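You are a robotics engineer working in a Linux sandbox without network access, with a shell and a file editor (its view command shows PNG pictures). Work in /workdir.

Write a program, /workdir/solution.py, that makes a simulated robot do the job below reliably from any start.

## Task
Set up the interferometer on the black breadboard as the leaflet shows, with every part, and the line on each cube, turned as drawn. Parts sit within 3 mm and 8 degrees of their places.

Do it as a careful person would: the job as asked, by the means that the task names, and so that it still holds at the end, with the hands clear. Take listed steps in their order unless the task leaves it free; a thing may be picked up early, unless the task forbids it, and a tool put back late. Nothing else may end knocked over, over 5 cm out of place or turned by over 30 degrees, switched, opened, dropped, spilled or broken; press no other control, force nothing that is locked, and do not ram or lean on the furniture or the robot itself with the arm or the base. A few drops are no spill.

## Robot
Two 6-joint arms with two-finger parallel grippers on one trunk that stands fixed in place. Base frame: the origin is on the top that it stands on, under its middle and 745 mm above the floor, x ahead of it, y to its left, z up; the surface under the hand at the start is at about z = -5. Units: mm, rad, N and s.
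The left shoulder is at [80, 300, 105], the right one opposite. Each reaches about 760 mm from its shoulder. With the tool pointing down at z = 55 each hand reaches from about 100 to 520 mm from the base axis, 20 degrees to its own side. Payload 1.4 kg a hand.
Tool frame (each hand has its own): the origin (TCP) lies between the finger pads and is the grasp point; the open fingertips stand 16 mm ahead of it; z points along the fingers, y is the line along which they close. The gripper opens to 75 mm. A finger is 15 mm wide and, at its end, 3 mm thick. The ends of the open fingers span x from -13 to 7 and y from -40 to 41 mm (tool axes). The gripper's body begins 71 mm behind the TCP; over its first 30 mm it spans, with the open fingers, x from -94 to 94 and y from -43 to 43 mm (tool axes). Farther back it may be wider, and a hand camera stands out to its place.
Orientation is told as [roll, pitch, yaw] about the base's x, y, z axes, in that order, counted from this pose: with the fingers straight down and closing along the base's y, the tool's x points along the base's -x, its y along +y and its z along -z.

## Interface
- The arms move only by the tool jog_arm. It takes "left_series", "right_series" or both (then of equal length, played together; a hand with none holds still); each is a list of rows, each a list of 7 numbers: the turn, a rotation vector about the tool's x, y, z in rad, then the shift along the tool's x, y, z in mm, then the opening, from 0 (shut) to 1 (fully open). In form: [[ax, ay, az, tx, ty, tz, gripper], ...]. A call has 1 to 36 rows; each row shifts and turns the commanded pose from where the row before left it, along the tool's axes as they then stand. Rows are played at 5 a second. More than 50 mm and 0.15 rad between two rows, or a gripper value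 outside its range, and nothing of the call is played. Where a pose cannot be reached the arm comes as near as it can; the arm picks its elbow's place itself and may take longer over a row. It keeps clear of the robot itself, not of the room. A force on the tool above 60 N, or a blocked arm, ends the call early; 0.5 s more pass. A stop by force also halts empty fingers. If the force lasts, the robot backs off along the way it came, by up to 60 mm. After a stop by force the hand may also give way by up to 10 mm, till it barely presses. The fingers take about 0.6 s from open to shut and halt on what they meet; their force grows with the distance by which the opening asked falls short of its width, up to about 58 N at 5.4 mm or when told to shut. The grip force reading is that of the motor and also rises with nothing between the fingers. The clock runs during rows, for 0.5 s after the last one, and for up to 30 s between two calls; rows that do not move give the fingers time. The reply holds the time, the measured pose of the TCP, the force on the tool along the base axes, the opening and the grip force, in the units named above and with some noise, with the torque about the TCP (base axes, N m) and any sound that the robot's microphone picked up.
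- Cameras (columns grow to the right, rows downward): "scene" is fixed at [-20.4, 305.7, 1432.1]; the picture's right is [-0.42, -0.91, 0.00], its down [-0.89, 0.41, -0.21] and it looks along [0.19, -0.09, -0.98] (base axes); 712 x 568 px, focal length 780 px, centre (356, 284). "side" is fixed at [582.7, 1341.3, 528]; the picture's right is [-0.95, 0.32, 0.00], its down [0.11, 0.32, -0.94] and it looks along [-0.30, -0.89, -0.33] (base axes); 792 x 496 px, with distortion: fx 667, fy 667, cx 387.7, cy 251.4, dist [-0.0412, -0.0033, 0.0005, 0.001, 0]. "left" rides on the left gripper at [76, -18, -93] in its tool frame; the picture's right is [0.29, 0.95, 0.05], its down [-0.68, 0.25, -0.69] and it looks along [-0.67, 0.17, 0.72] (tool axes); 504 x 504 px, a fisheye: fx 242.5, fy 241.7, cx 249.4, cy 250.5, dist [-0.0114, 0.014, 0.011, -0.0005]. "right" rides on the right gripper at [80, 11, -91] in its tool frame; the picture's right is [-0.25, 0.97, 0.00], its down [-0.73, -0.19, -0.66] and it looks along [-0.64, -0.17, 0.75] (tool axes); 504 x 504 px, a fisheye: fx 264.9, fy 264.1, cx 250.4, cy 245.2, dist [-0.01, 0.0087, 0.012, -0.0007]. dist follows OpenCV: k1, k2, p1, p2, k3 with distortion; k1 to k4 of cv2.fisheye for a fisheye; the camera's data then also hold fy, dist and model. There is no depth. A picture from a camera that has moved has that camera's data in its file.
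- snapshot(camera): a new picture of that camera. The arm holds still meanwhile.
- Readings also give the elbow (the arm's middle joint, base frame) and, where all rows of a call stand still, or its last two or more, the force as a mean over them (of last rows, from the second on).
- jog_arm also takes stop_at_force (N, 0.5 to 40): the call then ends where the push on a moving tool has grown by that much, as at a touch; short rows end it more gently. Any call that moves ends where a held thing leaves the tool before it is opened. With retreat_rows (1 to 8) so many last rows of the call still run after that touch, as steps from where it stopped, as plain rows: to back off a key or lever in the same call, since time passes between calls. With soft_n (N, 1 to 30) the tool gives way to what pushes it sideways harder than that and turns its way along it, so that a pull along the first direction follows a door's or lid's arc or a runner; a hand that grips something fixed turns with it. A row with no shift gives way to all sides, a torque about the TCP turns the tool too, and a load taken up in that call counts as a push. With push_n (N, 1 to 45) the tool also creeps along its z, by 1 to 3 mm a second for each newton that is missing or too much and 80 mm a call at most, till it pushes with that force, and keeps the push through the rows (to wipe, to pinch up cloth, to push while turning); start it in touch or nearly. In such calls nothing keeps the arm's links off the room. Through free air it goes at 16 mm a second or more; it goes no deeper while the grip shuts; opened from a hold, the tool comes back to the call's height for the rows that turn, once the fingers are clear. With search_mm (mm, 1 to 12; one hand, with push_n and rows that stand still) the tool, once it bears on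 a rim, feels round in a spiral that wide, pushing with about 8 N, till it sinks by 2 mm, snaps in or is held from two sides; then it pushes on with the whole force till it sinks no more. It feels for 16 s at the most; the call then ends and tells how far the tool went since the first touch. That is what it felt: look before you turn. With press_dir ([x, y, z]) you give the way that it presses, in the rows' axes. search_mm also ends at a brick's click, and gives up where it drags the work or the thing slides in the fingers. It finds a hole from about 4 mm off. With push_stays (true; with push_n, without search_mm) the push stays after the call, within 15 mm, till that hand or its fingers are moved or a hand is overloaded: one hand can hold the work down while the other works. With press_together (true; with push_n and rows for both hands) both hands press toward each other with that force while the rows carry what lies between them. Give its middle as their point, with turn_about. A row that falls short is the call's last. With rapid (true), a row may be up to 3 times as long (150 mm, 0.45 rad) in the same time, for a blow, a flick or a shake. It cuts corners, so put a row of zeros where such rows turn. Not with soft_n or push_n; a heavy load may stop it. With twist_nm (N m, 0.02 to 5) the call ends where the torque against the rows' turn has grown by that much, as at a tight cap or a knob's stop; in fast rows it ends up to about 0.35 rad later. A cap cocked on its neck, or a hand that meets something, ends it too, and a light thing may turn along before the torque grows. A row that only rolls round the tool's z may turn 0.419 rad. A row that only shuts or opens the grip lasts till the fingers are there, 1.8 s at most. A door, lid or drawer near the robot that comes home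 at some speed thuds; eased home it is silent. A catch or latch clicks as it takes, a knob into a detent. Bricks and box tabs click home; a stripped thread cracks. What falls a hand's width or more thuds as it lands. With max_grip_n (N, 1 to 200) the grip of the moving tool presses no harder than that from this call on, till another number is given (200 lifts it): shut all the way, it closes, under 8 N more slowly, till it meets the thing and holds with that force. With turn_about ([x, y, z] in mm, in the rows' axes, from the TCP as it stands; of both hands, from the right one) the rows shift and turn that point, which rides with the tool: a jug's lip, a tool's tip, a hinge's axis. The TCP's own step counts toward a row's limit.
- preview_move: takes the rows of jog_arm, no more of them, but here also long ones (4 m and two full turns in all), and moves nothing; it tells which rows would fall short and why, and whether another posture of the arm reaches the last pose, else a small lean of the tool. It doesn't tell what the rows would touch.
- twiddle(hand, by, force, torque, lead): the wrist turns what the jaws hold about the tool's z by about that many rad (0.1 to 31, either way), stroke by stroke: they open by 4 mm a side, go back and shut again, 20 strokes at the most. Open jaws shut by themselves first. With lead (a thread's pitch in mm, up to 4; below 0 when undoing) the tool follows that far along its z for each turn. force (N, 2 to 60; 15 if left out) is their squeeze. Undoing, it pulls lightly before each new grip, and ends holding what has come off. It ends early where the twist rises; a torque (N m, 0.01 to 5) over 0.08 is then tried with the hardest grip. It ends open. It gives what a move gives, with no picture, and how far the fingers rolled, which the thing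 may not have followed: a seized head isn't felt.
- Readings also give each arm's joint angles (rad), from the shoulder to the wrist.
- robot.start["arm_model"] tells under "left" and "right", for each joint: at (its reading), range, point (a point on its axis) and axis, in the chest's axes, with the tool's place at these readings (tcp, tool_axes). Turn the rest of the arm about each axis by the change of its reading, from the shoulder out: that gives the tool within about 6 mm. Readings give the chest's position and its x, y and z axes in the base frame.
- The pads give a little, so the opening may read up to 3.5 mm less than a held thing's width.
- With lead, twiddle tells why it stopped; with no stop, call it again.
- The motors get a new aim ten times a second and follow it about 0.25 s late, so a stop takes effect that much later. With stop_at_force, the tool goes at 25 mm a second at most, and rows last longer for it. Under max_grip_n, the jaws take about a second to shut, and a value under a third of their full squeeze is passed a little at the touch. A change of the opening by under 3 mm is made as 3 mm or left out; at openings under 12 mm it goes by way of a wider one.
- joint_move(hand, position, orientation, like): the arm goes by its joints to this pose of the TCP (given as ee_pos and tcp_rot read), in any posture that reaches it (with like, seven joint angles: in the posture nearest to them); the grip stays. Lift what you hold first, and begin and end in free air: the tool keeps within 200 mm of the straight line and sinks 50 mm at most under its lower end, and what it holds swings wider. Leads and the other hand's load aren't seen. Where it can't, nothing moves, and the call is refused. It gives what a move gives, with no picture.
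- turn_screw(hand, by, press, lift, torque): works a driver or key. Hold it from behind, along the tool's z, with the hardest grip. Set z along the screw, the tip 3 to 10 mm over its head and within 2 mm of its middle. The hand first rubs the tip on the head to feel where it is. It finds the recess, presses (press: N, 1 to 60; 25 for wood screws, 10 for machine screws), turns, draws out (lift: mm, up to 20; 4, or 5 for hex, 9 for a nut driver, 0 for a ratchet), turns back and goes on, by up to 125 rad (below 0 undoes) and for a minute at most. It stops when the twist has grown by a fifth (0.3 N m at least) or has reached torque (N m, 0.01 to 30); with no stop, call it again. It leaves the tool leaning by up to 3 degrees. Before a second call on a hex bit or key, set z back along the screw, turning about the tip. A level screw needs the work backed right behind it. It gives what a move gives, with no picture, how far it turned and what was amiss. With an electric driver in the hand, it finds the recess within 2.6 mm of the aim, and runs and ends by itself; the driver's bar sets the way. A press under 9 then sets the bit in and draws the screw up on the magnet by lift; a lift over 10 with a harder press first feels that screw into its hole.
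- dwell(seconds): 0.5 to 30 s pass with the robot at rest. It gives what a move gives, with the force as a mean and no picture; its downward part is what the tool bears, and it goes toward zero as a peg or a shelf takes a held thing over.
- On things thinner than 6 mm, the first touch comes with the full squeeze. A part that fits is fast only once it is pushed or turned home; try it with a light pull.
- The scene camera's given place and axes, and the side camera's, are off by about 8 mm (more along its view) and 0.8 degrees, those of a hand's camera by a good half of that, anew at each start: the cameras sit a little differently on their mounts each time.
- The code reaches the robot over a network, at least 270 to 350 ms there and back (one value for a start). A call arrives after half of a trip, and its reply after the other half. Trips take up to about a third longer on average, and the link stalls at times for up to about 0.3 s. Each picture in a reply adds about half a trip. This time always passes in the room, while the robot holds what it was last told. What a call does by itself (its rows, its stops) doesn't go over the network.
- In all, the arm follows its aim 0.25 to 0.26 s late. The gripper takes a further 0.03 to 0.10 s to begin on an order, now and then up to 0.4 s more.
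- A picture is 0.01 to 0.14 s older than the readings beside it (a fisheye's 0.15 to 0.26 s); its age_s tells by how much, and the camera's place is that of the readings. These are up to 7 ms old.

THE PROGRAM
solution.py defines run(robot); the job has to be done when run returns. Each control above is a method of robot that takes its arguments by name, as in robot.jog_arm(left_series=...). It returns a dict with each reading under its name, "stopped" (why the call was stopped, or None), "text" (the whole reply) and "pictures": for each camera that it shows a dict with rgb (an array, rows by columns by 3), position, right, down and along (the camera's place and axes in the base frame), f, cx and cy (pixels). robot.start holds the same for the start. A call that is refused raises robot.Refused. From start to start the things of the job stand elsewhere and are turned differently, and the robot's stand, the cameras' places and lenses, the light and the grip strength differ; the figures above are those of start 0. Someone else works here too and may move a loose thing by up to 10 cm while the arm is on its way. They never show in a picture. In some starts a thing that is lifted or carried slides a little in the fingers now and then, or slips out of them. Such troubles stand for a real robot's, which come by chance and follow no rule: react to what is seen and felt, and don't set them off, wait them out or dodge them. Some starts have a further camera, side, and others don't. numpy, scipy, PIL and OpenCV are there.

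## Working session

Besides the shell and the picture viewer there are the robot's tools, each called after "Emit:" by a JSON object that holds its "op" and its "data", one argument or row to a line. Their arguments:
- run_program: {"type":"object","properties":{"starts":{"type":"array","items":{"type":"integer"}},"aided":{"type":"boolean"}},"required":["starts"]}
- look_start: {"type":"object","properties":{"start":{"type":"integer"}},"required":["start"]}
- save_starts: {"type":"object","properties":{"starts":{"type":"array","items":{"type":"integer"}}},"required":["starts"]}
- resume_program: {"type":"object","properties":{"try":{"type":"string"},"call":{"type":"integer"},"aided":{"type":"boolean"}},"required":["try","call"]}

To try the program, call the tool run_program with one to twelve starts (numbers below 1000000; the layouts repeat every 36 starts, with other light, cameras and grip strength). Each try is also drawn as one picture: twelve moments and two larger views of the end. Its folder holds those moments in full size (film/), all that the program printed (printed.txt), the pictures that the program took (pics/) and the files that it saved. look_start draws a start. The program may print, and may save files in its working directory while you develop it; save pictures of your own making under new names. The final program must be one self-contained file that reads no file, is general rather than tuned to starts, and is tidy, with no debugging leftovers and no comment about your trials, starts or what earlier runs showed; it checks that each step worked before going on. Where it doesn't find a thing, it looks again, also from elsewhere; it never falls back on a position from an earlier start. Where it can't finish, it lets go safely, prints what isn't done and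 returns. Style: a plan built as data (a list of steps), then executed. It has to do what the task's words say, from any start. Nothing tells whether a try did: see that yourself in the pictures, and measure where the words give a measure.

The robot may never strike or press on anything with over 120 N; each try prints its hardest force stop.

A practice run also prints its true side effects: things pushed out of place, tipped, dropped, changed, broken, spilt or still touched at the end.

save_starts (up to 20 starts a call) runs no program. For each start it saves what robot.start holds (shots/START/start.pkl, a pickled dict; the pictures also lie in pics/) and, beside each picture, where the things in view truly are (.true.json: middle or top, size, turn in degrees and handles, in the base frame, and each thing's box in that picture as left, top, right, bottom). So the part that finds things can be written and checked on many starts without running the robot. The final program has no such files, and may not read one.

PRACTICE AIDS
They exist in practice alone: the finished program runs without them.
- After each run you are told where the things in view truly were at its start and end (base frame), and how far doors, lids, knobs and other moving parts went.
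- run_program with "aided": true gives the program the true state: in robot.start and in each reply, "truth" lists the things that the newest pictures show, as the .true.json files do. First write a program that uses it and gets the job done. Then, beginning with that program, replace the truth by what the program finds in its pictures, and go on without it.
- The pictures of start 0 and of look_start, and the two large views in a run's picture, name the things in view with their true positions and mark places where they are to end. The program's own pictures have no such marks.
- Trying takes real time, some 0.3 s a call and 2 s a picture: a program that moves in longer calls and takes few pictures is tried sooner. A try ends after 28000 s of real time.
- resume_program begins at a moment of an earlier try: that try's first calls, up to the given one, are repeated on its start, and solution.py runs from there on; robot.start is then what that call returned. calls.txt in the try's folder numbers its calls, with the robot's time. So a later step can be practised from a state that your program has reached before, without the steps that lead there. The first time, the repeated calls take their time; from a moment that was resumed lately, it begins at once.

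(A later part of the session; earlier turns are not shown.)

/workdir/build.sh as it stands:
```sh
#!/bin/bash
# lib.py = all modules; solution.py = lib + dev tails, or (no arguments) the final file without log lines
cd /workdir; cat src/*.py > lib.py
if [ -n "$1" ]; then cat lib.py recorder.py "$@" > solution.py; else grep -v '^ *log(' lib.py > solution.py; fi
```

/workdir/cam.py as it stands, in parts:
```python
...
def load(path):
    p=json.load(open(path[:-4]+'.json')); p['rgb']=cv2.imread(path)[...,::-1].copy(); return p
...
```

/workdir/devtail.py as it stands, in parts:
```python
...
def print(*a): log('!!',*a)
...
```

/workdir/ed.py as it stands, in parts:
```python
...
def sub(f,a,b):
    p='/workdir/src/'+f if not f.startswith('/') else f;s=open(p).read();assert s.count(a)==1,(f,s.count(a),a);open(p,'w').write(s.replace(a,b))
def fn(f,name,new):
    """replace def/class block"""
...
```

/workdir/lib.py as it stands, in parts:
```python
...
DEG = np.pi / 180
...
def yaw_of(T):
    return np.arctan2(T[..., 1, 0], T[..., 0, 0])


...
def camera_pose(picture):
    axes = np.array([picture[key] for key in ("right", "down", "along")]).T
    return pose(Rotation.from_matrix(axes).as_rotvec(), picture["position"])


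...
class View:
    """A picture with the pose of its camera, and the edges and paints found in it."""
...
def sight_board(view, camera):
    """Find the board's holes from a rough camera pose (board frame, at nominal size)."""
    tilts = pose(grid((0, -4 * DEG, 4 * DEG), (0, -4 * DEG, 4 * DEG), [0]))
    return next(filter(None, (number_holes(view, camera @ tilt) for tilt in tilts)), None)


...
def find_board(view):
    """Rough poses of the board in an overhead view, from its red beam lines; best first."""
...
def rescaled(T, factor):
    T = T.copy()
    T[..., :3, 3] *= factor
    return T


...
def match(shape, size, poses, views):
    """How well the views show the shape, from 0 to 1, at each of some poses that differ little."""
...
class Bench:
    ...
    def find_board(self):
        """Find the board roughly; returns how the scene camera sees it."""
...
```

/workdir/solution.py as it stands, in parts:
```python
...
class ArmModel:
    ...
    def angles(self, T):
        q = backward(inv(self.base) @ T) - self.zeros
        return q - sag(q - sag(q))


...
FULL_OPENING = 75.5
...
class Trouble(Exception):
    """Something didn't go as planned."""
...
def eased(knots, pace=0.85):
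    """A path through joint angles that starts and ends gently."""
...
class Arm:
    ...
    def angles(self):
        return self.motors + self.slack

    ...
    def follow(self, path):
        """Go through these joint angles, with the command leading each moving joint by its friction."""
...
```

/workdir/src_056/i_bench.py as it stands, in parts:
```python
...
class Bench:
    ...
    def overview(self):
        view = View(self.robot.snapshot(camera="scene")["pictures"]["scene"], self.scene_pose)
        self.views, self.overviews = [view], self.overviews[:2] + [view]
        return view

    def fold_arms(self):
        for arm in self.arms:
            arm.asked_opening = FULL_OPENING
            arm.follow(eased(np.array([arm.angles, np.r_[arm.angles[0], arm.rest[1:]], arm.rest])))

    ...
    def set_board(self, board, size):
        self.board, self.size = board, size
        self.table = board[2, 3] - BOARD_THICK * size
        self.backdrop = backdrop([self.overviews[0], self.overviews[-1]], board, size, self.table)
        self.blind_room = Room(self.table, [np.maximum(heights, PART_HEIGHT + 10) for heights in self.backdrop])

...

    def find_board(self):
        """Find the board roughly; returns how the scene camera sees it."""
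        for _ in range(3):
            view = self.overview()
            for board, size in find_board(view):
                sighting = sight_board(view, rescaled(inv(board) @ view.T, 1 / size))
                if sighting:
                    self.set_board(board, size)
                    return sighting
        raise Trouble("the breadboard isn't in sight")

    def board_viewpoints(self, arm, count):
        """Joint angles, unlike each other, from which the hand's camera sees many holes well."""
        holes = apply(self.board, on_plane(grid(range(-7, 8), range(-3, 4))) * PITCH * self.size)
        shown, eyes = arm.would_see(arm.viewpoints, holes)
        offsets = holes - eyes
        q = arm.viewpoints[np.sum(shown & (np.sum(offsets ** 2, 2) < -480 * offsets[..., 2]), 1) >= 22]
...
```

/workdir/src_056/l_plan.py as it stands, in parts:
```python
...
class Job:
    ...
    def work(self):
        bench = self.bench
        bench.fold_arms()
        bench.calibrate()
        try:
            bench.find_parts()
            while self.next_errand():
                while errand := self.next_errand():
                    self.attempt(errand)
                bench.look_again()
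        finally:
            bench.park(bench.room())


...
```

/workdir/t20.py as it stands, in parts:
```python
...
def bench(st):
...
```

```bash
cd /workdir && python3 - <<'EOF'
import glob,re,os,collections
by=collections.defaultdict(list)
for d in sorted(glob.glob('runs/*_start*')):
    m=re.match(r'runs/(\d+)_start(\d+)$',d)
    if not m or int(m[1])<21: continue
    t=open(d+'/printed.txt').read() if os.path.exists(d+'/printed.txt') else ''
    by[int(m[2])%36].append(f"{int(m[1])}:{m[2]}"+('' if 'All parts' in t else 'X'))
for k in range(36): print(k,' '.join(by[k]))
EOF
cat src/g_room.py | sed -n 1,75p; ls shots | tr '\n' ' '
```

```text
0 23:36 35:144 40:144
1 
2 23:38 41:722
3 23:39 35:183 53:1947 57:2163
4 24:40 41:760 46:1372
5 24:41 35:221
6 24:42 41:798 47:1410 48:1410 50:1410
7 41:835 47:1447X 48:1447X 50:1447 50:7 51:1555 55:1447
8 21:8 34:80 37:476 57:2204
9 24:45 35:261 44:261 46:1269 58:2385
10 25:46 42:874 51:1630
11 22:47 42:911 52:1703
12 21:12 42:948 57:2244
13 25:49X 26:49 37:517 46:1309
14 22:50 42:986 51:1670
15 22:51 43:1023 44:1023 44:51 45:1239 58:2319
16 25:52X 26:52X 27:52X 28:52X 29:88X 30:52X 31:52X 32:16 34:124 36:304 47:1528
17 25:53 43:1061
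18 26:54 43:1098 50:54 51:1602 55:54
19 26:55 43:1135
20 29:56 36:344 40:344 52:1748 54:1748 55:1748 57:2288
21 29:57 45:1173
22 21:22 36:382 47:1498
23 29:59 45:1211 56:2003
24 32:60 56:2040
25 32:61 52:1789
26 32:62 52:1826
27 22:63 37:603 46:1323 58:2367X
28 33:64
29 33:65 53:1865
30 21:30 34:102 36:426 58:2442
31 33:67
32 23:68 37:572X 39:572 53:1904
33 33:69 56:2085
34 34:70 44:70 45:1258 56:2122
35 53:1943
# ---------------------------------------------------------------- obstacles

CELL, MAP_CORNER = 2.5, np.array([-300.0, -1100.0])
CELLS = np.float32(on_plane(np.stack(np.meshgrid(np.arange(480), np.arange(920)), -1) * CELL + MAP_CORNER))
PART_HEIGHT, CLUTTER_HEIGHT, HIGH_CLUTTER_HEIGHT, BULKY_HEIGHT = 108, 30, 55, 145
LEAFLET_DEPTH, LEAFLET_SLOPE = 200, 1.42
# Whatever stands this far beside and behind the board's middle may be another kit's leaflet.
FAR_CORNER = (485, 205)
# The camera mast and the arms' feet: x, y, radius and height.
ROBOT_PILLARS = [(0, 0, 55, 48), (0, 0, 32, 110), (0, 0, 25, 900), (60, 300, 48, 150), (60, -300, 48, 150)]


def to_cells(points):
    return (points[..., :2] - MAP_CORNER) / CELL


def disc(radius):
    return cv2.getStructuringElement(cv2.MORPH_ELLIPSE, (2 * int(round(radius / CELL)) + 1,) * 2)


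def raise_to(heights, outline, height):
    """Raise the cells under the outline's convex hull to at least this height."""
    corners = cv2.convexHull(np.int32(to_cells(outline).round().clip(0, np.array(heights.shape[::-1]) - 1)))
    x, y, w, h = cv2.boundingRect(corners)
    patch = cv2.fillConvexPoly(np.zeros((h, w), np.float32), corners - (x, y), float(height))
    np.maximum(heights[y:y + h, x:x + w], patch, out=heights[y:y + h, x:x + w])


def leaflet_end(mask, eye, edge, steps):
    """How many of these steps along a leaflet's near edge stay on it, as the eye sees its foot and its face."""
    points = apply(edge, grid([20], steps, (0, 20 * LEAFLET_SLOPE)))
    on_table = eye + (points - eye) * eye[2] / (eye[2] - points[:, 2:])
    return np.cumprod(sample(np.float32(mask), to_cells(on_table)) > 0.5).sum() / 2


def leaflet_heights(mask, eye):
    """The leaflets, as ramps that rise from the straight near edges of wide patches in the mask."""
    heights = np.zeros(mask.shape, np.float32)
    wide = cv2.morphologyEx(np.uint8(mask), cv2.MORPH_OPEN, disc(50))
    near_edge = np.uint8(wide > np.roll(wide, 2, axis=1))
    segments = cv2.HoughLinesP(near_edge, 1, 0.25 * DEG, 40, minLineLength=100 / CELL, maxLineGap=60 / CELL)
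    for ends in [] if segments is None else segments.reshape(-1, 2, 2) * CELL + MAP_CORNER:
        x, y = ends[1] - ends[0]
        edge = upright(on_plane(ends.mean(0)), wrap(np.arctan2(-x, y), np.pi))
        if abs(yaw_of(edge)) < 35 * DEG:
            length = np.hypot(x, y) / 2
            left, right = (length + leaflet_end(mask, eye, edge, side * (length + np.arange(220))) for side in (1, -1))
            depth, along, _ = np.moveaxis(apply(inv(edge), CELLS), -1, 0)
            inside = (depth < LEAFLET_DEPTH) & (along > -right) & (along < left)
            heights = np.maximum(heights, inside * LEAFLET_SLOPE * depth)
    return heights


def backdrop(views, board, size, table):
    """Heights of whatever covers the table in overhead views: from the sure to the worst case."""
    pixels = [view.project(CELLS + EZ * table) for view in views]
    seen = np.any([sample(view.valid, at) > 0.5 for view, at in zip(views, pixels)], 0)
    covered = np.all([sample(view.bare_table, at) < 0.5 for view, at in zip(views, pixels)], 0)
    on_board = apply(inv(board), CELLS)[..., :2] / size
    covered &= np.any(np.abs(on_board) > np.add(BOARD_HALF, 8), -1)
    sure = leaflet_heights(covered & seen & (on_board[..., 1] > 130), views[0].T[:3, 3] - EZ * table)
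    far_corners = covered & (np.abs(size * on_board[..., 0]) > FAR_CORNER[0])
    sure[far_corners] = np.clip(LEAFLET_SLOPE * (size * on_board[far_corners, 1] - FAR_CORNER[1]), 0, 300)
    sure[np.all(np.abs(on_board) < BOARD_HALF, -1)] = BOARD_THICK * size
    for x, y, radius, height in ROBOT_PILLARS:
        sure[norm(CELLS - np.float32([x, y, 0]), axis=-1) < radius] = height
    bulky = cv2.morphologyEx(np.uint8(covered), cv2.MORPH_OPEN, disc(21)) & (np.abs(on_board[..., 0]) > 440)
    likely = np.maximum(sure, CLUTTER_HEIGHT * covered)
    worst = np.max([sure, HIGH_CLUTTER_HEIGHT * covered, BULKY_HEIGHT * bulky], 0)
    solid = np.maximum(sure, seen * np.maximum(CLUTTER_HEIGHT * covered, BULKY_HEIGHT * bulky) - 6)
    return [np.float32(heights) for heights in (sure, likely, worst, worst, solid)]


def sight(eyes, points):
    """From 0 to 1, how good each line of sight is: steep enough, and clear of the robot's pillars."""
0 10 11 12 124 13 14 1447 15 16 17 18 19 2 20 21 22 23 24 25 26 261 27 28 29 3 30 31 32 33 34 35 36 38 39 4 5 52 572 6 7 8 9 
```

```bash
cd /workdir && cat > t108.py <<'EOF'
from dev import *
import json,glob,sys
from PIL import Image
def pic(f):
    d=json.load(open(f[:-3]+'json'));d['rgb']=np.array(Image.open(f).convert('RGB'));return d
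fs=['runs/058_start2367/pics/000_scene.png']+sorted(glob.glob('runs/05[1-8]*/pics/005_scene.png'))
for f in fs:
    p=pic(f);v=View(p,camera_pose(p));out=[]
    for b,s in find_board(v):
        g=sight_board(v,rescaled(inv(b)@v.T,1/s))
        out.append('(%.0f %.0f %.0f %.2f: %s)'%(*b[:2,3],yaw_of(b)/DEG,s,g and g[1]))
        if g: break
    print(f[5:-10].replace('/pics/',' '),*out,flush=True)
EOF
python3 t108.py | paste - -
```

```text
058_start2367 000 (260 520 -90 0.93: 66)	051_start1602 005 (240 72 -84 1.03: 76)
051_start1630 005 (306 94 -96 1.03: 73)	051_start1670 005 (266 448 -90 1.03: 74)
052_start1703 005 (274 -82 -96 0.98: 76)	052_start1748 005 (308 -14 -90 0.98: 76)
052_start1826 005 (336 138 -96 1.08: 78)	053_start1865 005 (308 -76 -90 0.93: 74)
053_start1904 005 (344 128 -96 0.98: 74)	053_start1943 005 (314 -50 -90 1.03: 74)
053_start1947 005 (290 -172 -87 1.08: 81)	054_start1748 005 (308 -14 -90 0.98: 76)
055_start1748 005 (308 -14 -90 0.98: 76)	055_start54 005 (262 76 -84 1.03: 77)
056_start2003 005 (276 178 -87 1.08: 75)	056_start2040 005 (336 2 -90 1.03: 82)
056_start2122 005 (318 166 -96 0.98: 76)	057_start2163 005 (310 -152 -87 1.08: 74)
057_start2204 005 (294 34 -90 0.98: 77)	057_start2244 005 (332 -190 -87 1.08: 76)
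057_start2288 005 (332 20 -90 0.98: 75)	058_start2319 005 (328 -62 -93 0.93: 73)
058_start2367 005 (286 -424 12 0.93: None) (286 -424 15 0.93: None) (256 -424 -12 1.08: None) (286 -422 12 0.98: None) (282 -422 15 0.98: None) (358 -416 -174 0.93: None)	058_start2385 005 (306 40 -87 0.93: 75)
058_start2442 005 (352 -176 -84 0.93: 75)	
```

```bash
cd /workdir && cat > /tmp/e.py <<'EOF'
from ed import *
fn('i_bench.py','fold_arms','''
    def fold_arms(self, share):
        """Fold the arms and swing them by this share of the way from straight ahead to where they rest."""
        for arm in self.arms:
            arm.asked_opening = FULL_OPENING
            folded = [np.r_[swing, arm.rest[1:]] for swing in (arm.angles[0], share * arm.rest[0])]
            arm.follow(eased(np.array([arm.angles, *folded])))
''')
fn('i_bench.py','find_board','''
    def find_board(self):
        """Find the board roughly, moving the arms in case they hide it; returns how the scene camera sees it."""
        for share in (1, 0, 0.25, 0.5, 0.75, 1):
            self.fold_arms(share)
            view = self.overview()
            for board, size in find_board(view):
                sighting = sight_board(view, rescaled(inv(board) @ view.T, 1 / size))
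                if sighting:
                    if share < 1:
                        self.fold_arms(1)
                        self.overview()
                    self.set_board(board, size)
                    return sighting
        raise Trouble("the breadboard isn't in sight")
''')
sub('l_plan.py','''        bench.fold_arms()
''','')
EOF
PYTHONPATH=. python3 /tmp/e.py && ./build.sh && python3 -c "import solution" && awk 'length>120' solution.py | wc -l; grep -n "fold_arms" solution.py; cp solution.py final_059.py; rm -rf src_059; cp -r src src_059
```

```text
0
1406:    def fold_arms(self, share):
1483:            self.fold_arms(share)
1489:                        self.fold_arms(1)
```

Emit:
{"op": "run_program", "data": {
  "starts": [2367,2511,2548,2587]
}}

```text
start 2367: the program ran to its end; ended at 1129 s after 534 calls; force stops 0; side effects: none; picture: runs/059_start2367/film.png
truly, at the start (base frame, mm): diode laser middle [338.0, 196.0, 34.0], turned -83.0 degrees; expander lens middle [432.0, 481.0, 35.0], turned 76.0 degrees; cube platform middle [42.0, 691.0, 23.0], turned -3.0 degrees; cube platform middle [279.0, 309.0, 23.0], turned 141.0 degrees; steering mirror middle [471.0, 556.0, 35.0], turned -68.0 degrees; steering mirror middle [383.0, 100.0, 35.0], turned 11.0 degrees; phase plate holder middle [70.0, 640.0, 22.0], turned 163.0 degrees; fringe screen middle [365.0, 737.0, 42.0], turned -54.0 degrees; beam trap middle [318.0, 882.0, 34.0], turned 151.0 degrees; beam splitter cube middle [146.0, 209.0, 5.0], turned 54.0 degrees; beam splitter cube middle [220.0, 98.0, 5.0], turned -92.0 degrees; phase plate middle [421.0, 349.0, 20.0], turned -74.0 degrees; post stand middle [382.0, 273.0, 7.0], turned -91.0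 degrees; phase plate stand middle [421.0, 349.0, 1.0], turned 106.0 degrees; head plate middle [434.0, -366.0, 2.0], turned -77.0 degrees; cage plate middle [324.0, -336.0, -1.0], turned -107.0 degrees
truly, at the end (base frame, mm): diode laser middle [221.0, 667.0, 50.0], turned -91.0 degrees; expander lens middle [220.0, 608.0, 51.0], turned 0.0 degrees; cube platform middle [301.0, 429.0, 39.0], turned -91.0 degrees; cube platform middle [220.0, 549.0, 39.0], turned 180.0 degrees; steering mirror middle [216.0, 428.0, 51.0], turned 135.0 degrees; steering mirror middle [304.0, 549.0, 51.0], turned -46.0 degrees; phase plate holder middle [302.0, 488.0, 38.0], turned 1.0 degrees; fringe screen middle [301.0, 369.0, 54.0], turned -180.0 degrees; beam trap middle [360.0, 428.0, 49.0], turned -91.0 degrees; beam splitter cube middle [219.0, 549.0, 76.0], turned -90.0 degrees; beam splitter cube middle [301.0, 430.0, 76.0], turned -91.0 degrees; phase plate middle [303.0, 489.0, 79.0], turned 2.0 degrees; cage plate middle [171.0, -377.0, -1.0], turned -68.0 degrees
All parts are seated as drawn.

start 2511: the program ran to its end; ended at 1361 s after 652 calls; force stops 0; side effects: none; picture: runs/059_start2511/film.png
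truly, at the start (base frame, mm): diode laser middle [338.0, 196.0, 34.0], turned -83.0 degrees; expander lens middle [432.0, 481.0, 35.0], turned 76.0 degrees; cube platform middle [42.0, 691.0, 23.0], turned -3.0 degrees; cube platform middle [279.0, 309.0, 23.0], turned 141.0 degrees; steering mirror middle [471.0, 556.0, 35.0], turned -68.0 degrees; steering mirror middle [383.0, 100.0, 35.0], turned 11.0 degrees; phase plate holder middle [70.0, 640.0, 22.0], turned 163.0 degrees; fringe screen middle [365.0, 737.0, 42.0], turned -54.0 degrees; beam trap middle [318.0, 882.0, 34.0], turned 151.0 degrees; beam splitter cube middle [146.0, 209.0, 5.0], turned 54.0 degrees; beam splitter cube middle [220.0, 98.0, 5.0], turned -92.0 degrees; phase plate middle [421.0, 349.0, 20.0], turned -74.0 degrees; post stand middle [382.0, 273.0, 7.0], turned -91.0 degrees; phase plate stand middle [421.0, 349.0, 1.0], turned 106.0 degrees; head plate middle [434.0, -366.0, 2.0], turned -77.0 degrees; cage plate middle [324.0, -336.0, -1.0], turned -107.0 degrees
truly, at the end (base frame, mm): diode laser middle [221.0, 667.0, 50.0], turned -91.0 degrees; expander lens middle [221.0, 609.0, 51.0], turned -1.0 degrees; cube platform middle [220.0, 549.0, 39.0], turned -91.0 degrees; cube platform middle [301.0, 429.0, 39.0], turned 88.0 degrees; steering mirror middle [305.0, 550.0, 51.0], turned -45.0 degrees; steering mirror middle [216.0, 428.0, 51.0], turned 135.0 degrees; phase plate holder middle [302.0, 488.0, 38.0], turned -177.0 degrees; fringe screen middle [301.0, 369.0, 54.0], turned 179.0 degrees; beam trap middle [360.0, 428.0, 49.0], turned -91.0 degrees; beam splitter cube middle [220.0, 549.0, 76.0], turned -91.0 degrees; beam splitter cube middle [301.0,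 429.0, 76.0], turned -92.0 degrees; phase plate middle [303.0, 488.0, 79.0], turned -177.0 degrees; cage plate middle [171.0, -377.0, -1.0], turned -68.0 degrees
Setback: the platform has slipped out of the fingers.
All parts are seated as drawn.

start 2548: the program ran to its end; ended at 1254 s after 576 calls; force stops 0; side effects: none; picture: runs/059_start2548/film.png
truly, at the start (base frame, mm): diode laser middle [465.0, -327.0, 42.0], turned 54.0 degrees; expander lens middle [245.0, -240.0, 44.0], turned 86.0 degrees; cube platform middle [455.0, -6.0, 31.0], turned -112.0 degrees; cube platform middle [262.0, 327.0, 31.0], turned -39.0 degrees; steering mirror middle [294.0, -438.0, 44.0], turned -111.0 degrees; steering mirror middle [243.0, -406.0, 44.0], turned -139.0 degrees; phase plate holder middle [179.0, 168.0, 30.0], turned 19.0 degrees; fringe screen middle [385.0, 232.0, 51.0], turned 21.0 degrees; beam trap middle [179.0, 110.0, 42.0], turned 172.0 degrees; beam splitter cube middle [93.0, 24.0, 12.0], turned 27.0 degrees; beam splitter cube middle [83.0, -50.0, 12.0], turned 122.0 degrees; phase plate middle [380.0, -380.0, 28.0], turned 72.0 degrees; post stand middle [385.0, 232.0, 14.0], turned -90.0 degrees; post stand middle [312.0, -290.0, 14.0], turned -90.0 degrees; phase plate stand middle [380.0, -380.0, 7.0], turned -108.0 degrees; objective cell middle [352.0, -503.0, 8.0], turned -127.0 degrees
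truly, at the end (base frame, mm): diode laser middle [227.0, 112.0, 59.0], turned -92.0 degrees; expander lens middle [226.0, 50.0, 61.0], turned 178.0 degrees; cube platform middle [314.0, -141.0, 48.0], turned -88.0 degrees; cube platform middle [226.0, -13.0, 48.0], turned -92.0 degrees; steering mirror middle [223.0, -142.0, 61.0], turned 135.0 degrees; steering mirror middle [317.0, -12.0, 61.0], turned -45.0 degrees; phase plate holder middle [314.0, -77.0, 47.0], turned -1.0 degrees; fringe screen middle [313.0, -204.0, 64.0], turned -180.0 degrees; beam trap middle [376.0, -141.0, 59.0], turned -92.0 degrees; beam splitter cube middle [226.0, -13.0, 87.0], turned -91.0 degrees; beam splitter cube middle [313.0, -141.0, 87.0], turned 92.0 degrees; phase plate middle [314.0, -77.0, 90.0], turned -1.0 degrees; cage rod middle [205.0, -677.0, 65.0], turned -79.0 degrees; cage rod middle [248.0, -669.0, 65.0], turned -79.0 degrees; cage rod middle [291.0, -661.0, 65.0], turned -79.0 degrees; rod stand middle [270.0, -665.0, 13.0], turned -79.0 degrees
All parts are seated as drawn.

start 2587: the program ran to its end; ended at 1316 s after 646 calls; force stops 0; side effects: none; picture: runs/059_start2587/film.png
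truly, at the start (base frame, mm): diode laser middle [122.0, 175.0, 36.0], turned 100.0 degrees; expander lens middle [341.0, 529.0, 38.0], turned -42.0 degrees; cube platform middle [231.0, 183.0, 26.0], turned -55.0 degrees; cube platform middle [232.0, 330.0, 26.0], turned -142.0 degrees; steering mirror middle [74.0, -137.0, 38.0], turned 115.0 degrees; steering mirror middle [399.0, -47.0, 38.0], turned 164.0 degrees; phase plate holder middle [382.0, -185.0, 25.0], turned -7.0 degrees; fringe screen middle [363.0, 399.0, 44.0], turned -31.0 degrees; beam trap middle [445.0, -230.0, 36.0], turned -70.0 degrees; beam splitter cube middle [120.0, -4.0, 8.0], turned -113.0 degrees; beam splitter cube middle [462.0, -27.0, 8.0], turned 74.0 degrees; phase plate middle [319.0, -182.0, 22.0], turned 96.0 degrees; objective cell middle [345.0, -356.0, 5.0], turned -87.0 degrees; post stand middle [363.0, 399.0, 9.0], turned -102.0 degrees; phase plate stand middle [319.0, -182.0, 3.0], turned -84.0 degrees; cage rod middle [323.0, -458.0, 59.0], turned -86.0 degrees
truly, at the end (base frame, mm): diode laser middle [285.0, 301.0, 52.0], turned -96.0 degrees; expander lens middle [279.0, 243.0, 54.0], turned -7.0 degrees; cube platform middle [272.0, 184.0, 42.0], turned -98.0 degrees; cube platform middle [342.0, 56.0, 42.0], turned -97.0 degrees; steering mirror middle [357.0, 176.0, 54.0], turned -52.0 degrees; steering mirror middle [257.0, 64.0, 54.0], turned 129.0 degrees; phase plate holder middle [349.0, 115.0, 41.0], turned -7.0 degrees; fringe screen middle [335.0, -3.0, 56.0], turned -7.0 degrees; beam trap middle [400.0, 50.0, 52.0], turned -95.0 degrees; beam splitter cube middle [341.0, 57.0, 78.0], turned -97.0 degrees; beam splitter cube middle [272.0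, 184.0, 78.0], turned 82.0 degrees; phase plate middle [349.0, 115.0, 81.0], turned 173.0 degrees; cage rod middle [198.0, -465.0, 59.0], turned -86.0 degrees; cage plate middle [135.0, -701.0, 2.0], turned -114.0 degrees; cage rod middle [240.0, -463.0, 59.0], turned -86.0 degrees; cage base middle [209.0, -584.0, 7.0], turned -91.0 degrees
All parts are seated as drawn.
```

```bash
cd /workdir && cmp solution.py final_059.py && cat > ends.txt <<'EOF'
2367 221 667 50 -91 220 608 51 0 301 429 39 -91 220 549 39 180 216 428 51 135 304 549 51 -46 302 488 38 1 301 369 54 -180 360 428 49 -91 219 549 76 -90 301 430 76 -91 303 489 79 2
2511 221 667 50 -91 221 609 51 -1 220 549 39 -91 301 429 39 88 305 550 51 -45 216 428 51 135 302 488 38 -177 301 369 54 179 360 428 49 -91 220 549 76 -91 301 429 76 -92 303 488 79 -177
2548 227 112 59 -92 226 50 61 178 314 -141 48 -88 226 -13 48 -92 223 -142 61 135 317 -12 61 -45 314 -77 47 -1 313 -204 64 -180 376 -141 59 -92 226 -13 87 -91 313 -141 87 92 314 -77 90 -1
2587 285 301 52 -96 279 243 54 -7 272 184 42 -98 342 56 42 -97 357 176 54 -52 257 64 54 129 349 115 41 -7 335 -3 56 -7 400 50 52 -95 341 57 78 -97 272 184 78 82 349 115 81 173
EOF
python3 judge.py; head -12 runs/059_start2367/calls.txt | tr '\n' ';'
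```

```text
2367 scale 0.952 max xy 1.1 mm max z 0.5 mm max turn 2.7 deg [0 1 0 1 1 0 2 1 0 1 0 3]
2511 scale 0.953 max xy 0.7 mm max z 0.5 mm max turn 3.8 deg [ 0  0  0 -1  1  1  4  0  0  0 -1  4]
2548 scale 1.014 max xy 0.7 mm max z 0.5 mm max turn 2.4 deg [-2 -2  2 -2  0  0 -1  0 -2 -1  2 -1]
2587 scale 0.952 max xy 1.1 mm max z 0.6 mm max turn 1.6 deg [ 0 -1 -2 -1 -1  0 -1 -1  1 -1 -2 -1]
1 5.4 s jog_arm;2 10.8 s jog_arm;3 11.2 s snapshot;4 18.7 s jog_arm;5 23.0 s jog_arm;6 23.3 s snapshot;7 29.5 s jog_arm;8 33.8 s jog_arm;9 34.1 s snapshot;10 35.5 s preview_move;11 39.2 s jog_arm;12 39.5 s snapshot;
```

Emit:
{"op": "run_program", "data": {
  "starts": [2627,2645,2683,2721]
}}

```text
start 2627: the program ran to its end; ended at 997 s after 486 calls; force stops 0; side effects: none; picture: runs/060_start2627/film.png
truly, at the start (base frame, mm): diode laser middle [204.0, 12.0, 44.0], turned -98.0 degrees; expander lens middle [414.0, 311.0, 45.0], turned 67.0 degrees; cube platform middle [159.0, 160.0, 32.0], turned 168.0 degrees; cube platform middle [630.0, 233.0, 32.0], turned 73.0 degrees; steering mirror middle [207.0, -53.0, 45.0], turned -179.0 degrees; steering mirror middle [452.0, 37.0, 45.0], turned 85.0 degrees; phase plate holder middle [106.0, -29.0, 31.0], turned -175.0 degrees; fringe screen middle [369.0, 236.0, 53.0], turned 80.0 degrees; beam trap middle [509.0, -239.0, 43.0], turned -7.0 degrees; beam splitter cube middle [470.0, -152.0, 12.0], turned -130.0 degrees; beam splitter cube middle [185.0, -437.0, 12.0], turned 8.0 degrees; phase plate middle [427.0, -406.0, 29.0], turned 95.0 degrees; post stand middle [369.0, 236.0, 14.0], turned -84.0 degrees; post stand middle [335.0, -275.0, 14.0], turned -89.0 degrees; phase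 plate stand middle [427.0, -406.0, 8.0], turned -86.0 degrees; objective cell middle [461.0, -492.0, 8.0], turned -43.0 degrees
truly, at the end (base frame, mm): diode laser middle [238.0, 130.0, 61.0], turned -90.0 degrees; expander lens middle [239.0, 65.0, 63.0], turned 0.0 degrees; cube platform middle [240.0, 0.0, 50.0], turned -88.0 degrees; cube platform middle [334.0, -130.0, 50.0], turned 1.0 degrees; steering mirror middle [240.0, -133.0, 63.0], turned 135.0 degrees; steering mirror middle [334.0, 3.0, 63.0], turned -44.0 degrees; phase plate holder middle [333.0, -64.0, 49.0], turned -179.0 degrees; fringe screen middle [335.0, -196.0, 66.0], turned 1.0 degrees; beam trap middle [398.0, -129.0, 61.0], turned -89.0 degrees; beam splitter cube middle [334.0, -130.0, 90.0], turned -88.0 degrees; beam splitter cube middle [240.0, 1.0, 90.0], turned 92.0 degrees; phase plate middle [334.0, -65.0, 93.0], turned -179.0 degrees; cage rod middle [244.0, -595.0, 72.0], turned -110.0 degrees; cage rod middle [289.0, -612.0, 72.0], turned -110.0 degrees; cage rod middle [334.0, -628.0, 72.0], turned -110.0 degrees; lamp puck middle [278.0, -505.0, 14.0], turned -112.0 degrees
All parts are seated as drawn.

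start 2645: the program ran to its end; ended at 1382 s after 659 calls; force stops 0; side effects: none; picture: runs/060_start2645/film.png
truly, at the start (base frame, mm): diode laser middle [469.0, 468.0, 36.0], turned 126.0 degrees; expander lens middle [444.0, 110.0, 38.0], turned 113.0 degrees; cube platform middle [337.0, 476.0, 26.0], turned -49.0 degrees; cube platform middle [474.0, -134.0, 26.0], turned 77.0 degrees; steering mirror middle [162.0, -163.0, 38.0], turned 154.0 degrees; steering mirror middle [204.0, 171.0, 38.0], turned -58.0 degrees; phase plate holder middle [268.0, -104.0, 25.0], turned -13.0 degrees; fringe screen middle [382.0, 338.0, 45.0], turned 140.0 degrees; beam trap middle [124.0, 409.0, 36.0], turned 142.0 degrees; beam splitter cube middle [341.0, -216.0, 7.0], turned 75.0 degrees; beam splitter cube middle [465.0, -74.0, 7.0], turned 110.0 degrees; phase plate middle [315.0, -286.0, 22.0], turned 80.0 degrees; post stand middle [382.0, 338.0, 8.0], turned -120.0 degrees; objective cell middle [403.0, -351.0, 4.0], turned -93.0 degrees; phase plate stand middle [315.0, -286.0, 2.0], turned -100.0 degrees; post stand middle [321.0, -158.0, 8.0], turned -92.0 degrees
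truly, at the end (base frame, mm): diode laser middle [248.0, 242.0, 53.0], turned -92.0 degrees; expander lens middle [246.0, 181.0, 54.0], turned 177.0 degrees; cube platform middle [244.0, 119.0, 42.0], turned -94.0 degrees; cube platform middle [327.0, -7.0, 42.0], turned -2.0 degrees; steering mirror middle [332.0, 118.0, 54.0], turned -47.0 degrees; steering mirror middle [238.0, -6.0, 54.0], turned 133.0 degrees; phase plate holder middle [329.0, 55.0, 41.0], turned -2.0 degrees; fringe screen middle [324.0, -69.0, 57.0], turned 179.0 degrees; beam trap middle [387.0, -9.0, 53.0], turned -93.0 degrees; beam splitter cube middle [244.0, 119.0, 80.0], turned 86.0 degrees; beam splitter cube middle [327.0, -6.0, 80.0], turned 88.0 degrees; phase plate middle [329.0, 54.0, 83.0], turned -2.0 degrees; cage rod middle [186.0, -521.0, 66.0], turned -86.0 degrees; cage rod middle [233.0, -518.0, 66.0], turned -86.0 degrees; cage rod middle [280.0, -515.0, 66.0], turned -86.0 degrees; lamp puck middle [193.0, -424.0, 9.0], turned -40.0 degrees
Setback: the fingers didn't close on the platform.
All parts are seated as drawn.

start 2683: the program ran to its end; ended at 1259 s after 602 calls; force stops 0; side effects: none; picture: runs/060_start2683/film.png
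truly, at the start (base frame, mm): diode laser middle [161.0, 121.0, 38.0], turned 69.0 degrees; expander lens middle [165.0, 49.0, 40.0], turned -1.0 degrees; cube platform middle [497.0, 329.0, 27.0], turned -3.0 degrees; cube platform middle [536.0, -114.0, 27.0], turned 20.0 degrees; steering mirror middle [483.0, 251.0, 40.0], turned -146.0 degrees; steering mirror middle [233.0, 311.0, 40.0], turned -41.0 degrees; phase plate holder middle [411.0, -194.0, 26.0], turned -106.0 degrees; fringe screen middle [383.0, 396.0, 46.0], turned -36.0 degrees; beam trap middle [477.0, 520.0, 38.0], turned -110.0 degrees; beam splitter cube middle [271.0, -216.0, 8.0], turned -157.0 degrees; beam splitter cube middle [181.0, -161.0, 8.0], turned -156.0 degrees; phase plate middle [518.0, 168.0, 24.0], turned 132.0 degrees; objective cell middle [403.0, -357.0, 5.0], turned -67.0 degrees; target cell middle [332.0, -280.0, 5.0], turned -38.0 degrees; post stand middle [383.0, 396.0, 10.0], turned -93.0 degrees; cage rod middle [316.0, -418.0, 69.0], turned -119.0 degrees
truly, at the end (base frame, mm): diode laser middle [270.0, 319.0, 55.0], turned -95.0 degrees; expander lens middle [265.0, 258.0, 56.0], turned -5.0 degrees; cube platform middle [260.0, 196.0, 44.0], turned -4.0 degrees; cube platform middle [338.0, 65.0, 44.0], turned 86.0 degrees; steering mirror middle [349.0, 192.0, 56.0], turned -49.0 degrees; steering mirror middle [249.0, 70.0, 56.0], turned 131.0 degrees; phase plate holder middle [342.0, 128.0, 43.0], turned -5.0 degrees; fringe screen middle [334.0, 4.0, 59.0], turned -4.0 degrees; beam trap middle [399.0, 61.0, 54.0], turned -95.0 degrees; beam splitter cube middle [338.0, 65.0, 82.0], turned -94.0 degrees; beam splitter cube middle [260.0, 196.0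, 82.0], turned -94.0 degrees; phase plate middle [343.0, 128.0, 85.0], turned 175.0 degrees; cage base middle [199.0, -576.0, 9.0], turned -123.0 degrees; cage plate middle [197.0, -716.0, 2.0], turned -90.0 degrees; cage rod middle [232.0, -371.0, 69.0], turned -119.0 degrees; cage rod middle [274.0, -395.0, 69.0], turned -119.0 degrees
Setback: the cube isn't where it was expected.
All parts are seated as drawn.

start 2721: the program ran to its end; ended at 1218 s after 598 calls; force stops 0; side effects: none; picture: runs/060_start2721/film.png
truly, at the start (base frame, mm): diode laser middle [248.0, 342.0, 39.0], turned 98.0 degrees; expander lens middle [149.0, 202.0, 40.0], turned -62.0 degrees; cube platform middle [304.0, -170.0, 28.0], turned 112.0 degrees; cube platform middle [72.0, 101.0, 28.0], turned 155.0 degrees; steering mirror middle [334.0, -285.0, 40.0], turned 179.0 degrees; steering mirror middle [273.0, -257.0, 40.0], turned -160.0 degrees; phase plate holder middle [229.0, 536.0, 27.0], turned 145.0 degrees; fringe screen middle [264.0, 428.0, 47.0], turned 100.0 degrees; beam trap middle [382.0, 93.0, 39.0], turned -117.0 degrees; beam splitter cube middle [86.0, -15.0, 11.0], turned -178.0 degrees; beam splitter cube middle [354.0, -177.0, 11.0], turned -172.0 degrees; phase plate middle [391.0, 253.0, 25.0], turned 177.0 degrees; objective cell middle [417.0, -304.0, 8.0], turned -96.0 degrees; phase plate stand middle [391.0, 253.0, 6.0], turned -3.0 degrees; target cell middle [342.0, -368.0, 8.0], turned -78.0 degrees; cage rod middle [333.0, -440.0, 63.0], turned -95.0 degrees
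truly, at the end (base frame, mm): diode laser middle [192.0, 290.0, 55.0], turned -86.0 degrees; expander lens middle [195.0, 232.0, 56.0], turned 4.0 degrees; cube platform middle [289.0, 60.0, 44.0], turned 3.0 degrees; cube platform middle [199.0, 173.0, 44.0], turned -178.0 degrees; steering mirror middle [283.0, 181.0, 56.0], turned -42.0 degrees; steering mirror middle [205.0, 53.0, 56.0], turned 139.0 degrees; phase plate holder middle [286.0, 119.0, 43.0], turned 3.0 degrees; fringe screen middle [293.0, 1.0, 59.0], turned 4.0 degrees; beam trap middle [347.0, 64.0, 54.0], turned -87.0 degrees; beam splitter cube middle [198.0, 173.0, 81.0], turned -89.0 degrees; beam splitter cube middle [289.0, 60.0, 81.0], turned -87.0 degrees; phase plate middle [286.0, 119.0, 83.0], turned -177.0 degrees; cage rod middle [204.0, -430.0, 63.0], turned -95.0 degrees; cage rod middle [247.0, -434.0, 63.0], turned -95.0 degrees; cage rod middle [290.0, -437.0, 63.0], turned -95.0 degrees; cage base middle [275.0, -620.0, 10.0], turned -105.0 degrees
Setback: the cube isn't where it was expected.
All parts are seated as drawn.
```

```bash
cd /workdir && cmp solution.py final_059.py && echo same; tail -5 ends.txt | cut -c1-40; cat judge.py | head -60; wc solution.py
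```

```text
same
2367 221 667 50 -91 220 608 51 0 301 429
2511 221 667 50 -91 221 609 51 -1 220 54
2548 227 112 59 -92 226 50 61 178 314 -1
2587 285 301 52 -96 279 243 54 -7 272 18
import numpy as np,sys
from scipy.optimize import least_squares
import itertools
# rows: laser, lens, pf, pf, mi, mi, holder, screen, trap, cube, cube, plate : x,y,z,yaw
def judge(name,rows):
    r=np.array(rows,float).reshape(12,4)
    best=None
    for a,b,c in itertools.product((0,1),repeat=3):
        pf=[(-25,-75),(100,12.5)]; mi=[((100,-75),-135),((-25,12.5),45)]
        plan=[((-150,-75),0,360),((-87.5,-75),90,180),(pf[a],0,90),(pf[1-a],0,90),(*mi[b],360),(*mi[1-b],360),((37.5,12.5),90,180),((162.5,12.5),90,180),((100,75),0,360),(pf[c],0,180),(pf[1-c],0,180),((37.5,12.5),90,180)]
        P=np.array([p[0][0]+1j*p[0][1] for p in plan])
        # offsets of the middle from the post axis
        P[0]+=1; P[8]+=-1.2j
        for k in (4,5): P[k]+=-2.7*np.exp(1j*np.radians(plan[k][1]-90))
        Z=r[:,0]+1j*r[:,1]
        m,t=np.linalg.lstsq(np.c_[P,np.ones(12)],Z,None)[0]
        e=np.abs(m*P+t-Z)
        if best is None or e.sum()<best[0].sum():
            yaw=np.degrees(np.angle(m))
            dy=np.array([(r[k,3]-yaw-p[1]+p[2]/2)%p[2]-p[2]/2 for k,p in enumerate(plan)])
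            h=np.array([42.5,43.8,31.6,31.6,43.8,43.8,30.5,47,42.2,70,70,73])*abs(m)
            dz=r[:,2]-h; dz-=np.median(dz)
            best=e,dy,dz,abs(m)
    e,dy,dz,s=best
    print(name,'scale %.3f'%s,'max xy %.1f mm'%e.max(),'max z %.1f mm'%np.abs(dz).max(),'max turn %.1f deg'%np.abs(dy).max(), np.round(dy).astype(int))
for line in open('ends.txt'):
    w=line.split()
    if w: judge(w[0],w[1:])
  2248  13667 111633 solution.py
```

```bash
cd /workdir && cat >> ends.txt <<'E'
2627 238 130 61 -90 239 65 63 0 240 0 50 -88 334 -130 50 1 240 -133 63 135 334 3 63 -44 333 -64 49 -179 335 -196 66 1 398 -129 61 -89 334 -130 90 -88 240 1 90 92 334 -65 93 -179
2645 248 242 53 -92 246 181 54 177 244 119 42 -94 327 -7 42 -2 332 118 54 -47 238 -6 54 133 329 55 41 -2 324 -69 57 179 387 -9 53 -93 244 119 80 86 327 -6 80 88 329 54 83 -2
2683 270 319 55 -95 265 258 56 -5 260 196 44 -4 338 65 44 86 349 192 56 -49 249 70 56 131 342 128 43 -5 334 4 59 -4 399 61 54 -95 338 65 82 -94 260 196 82 -94 343 128 85 175
2721 192 290 55 -86 195 232 56 4 289 60 44 3 199 173 44 -178 283 181 56 -42 205 53 56 139 286 119 43 3 293 1 59 4 347 64 54 -87 198 173 81 -89 289 60 81 -87 286 119 83 -177
E
python3 judge.py | tail -8
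```

```text
2367 scale 0.952 max xy 1.1 mm max z 0.5 mm max turn 2.7 deg [0 1 0 1 1 0 2 1 0 1 0 3]
2511 scale 0.953 max xy 0.7 mm max z 0.5 mm max turn 3.8 deg [ 0  0  0 -1  1  1  4  0  0  0 -1  4]
2548 scale 1.014 max xy 0.7 mm max z 0.5 mm max turn 2.4 deg [-2 -2  2 -2  0  0 -1  0 -2 -1  2 -1]
2587 scale 0.952 max xy 1.1 mm max z 0.6 mm max turn 1.6 deg [ 0 -1 -2 -1 -1  0 -1 -1  1 -1 -2 -1]
2627 scale 1.050 max xy 1.2 mm max z 0.4 mm max turn 1.2 deg [-1 -1  1  0 -1  0  0  0  0  1  1  0]
2645 scale 0.988 max xy 1.1 mm max z 0.5 mm max turn 2.2 deg [ 0 -1 -2  0  0  0  0  1 -1 -2  0  0]
2683 scale 0.996 max xy 0.7 mm max z 0.4 mm max turn 0.8 deg [-1 -1  0  0  0  0 -1  0 -1  0  0 -1]
2721 scale 0.947 max xy 0.9 mm max z 0.6 mm max turn 2.7 deg [ 0  0 -1 -2 -1  0 -1  0 -1 -3 -1 -1]
```

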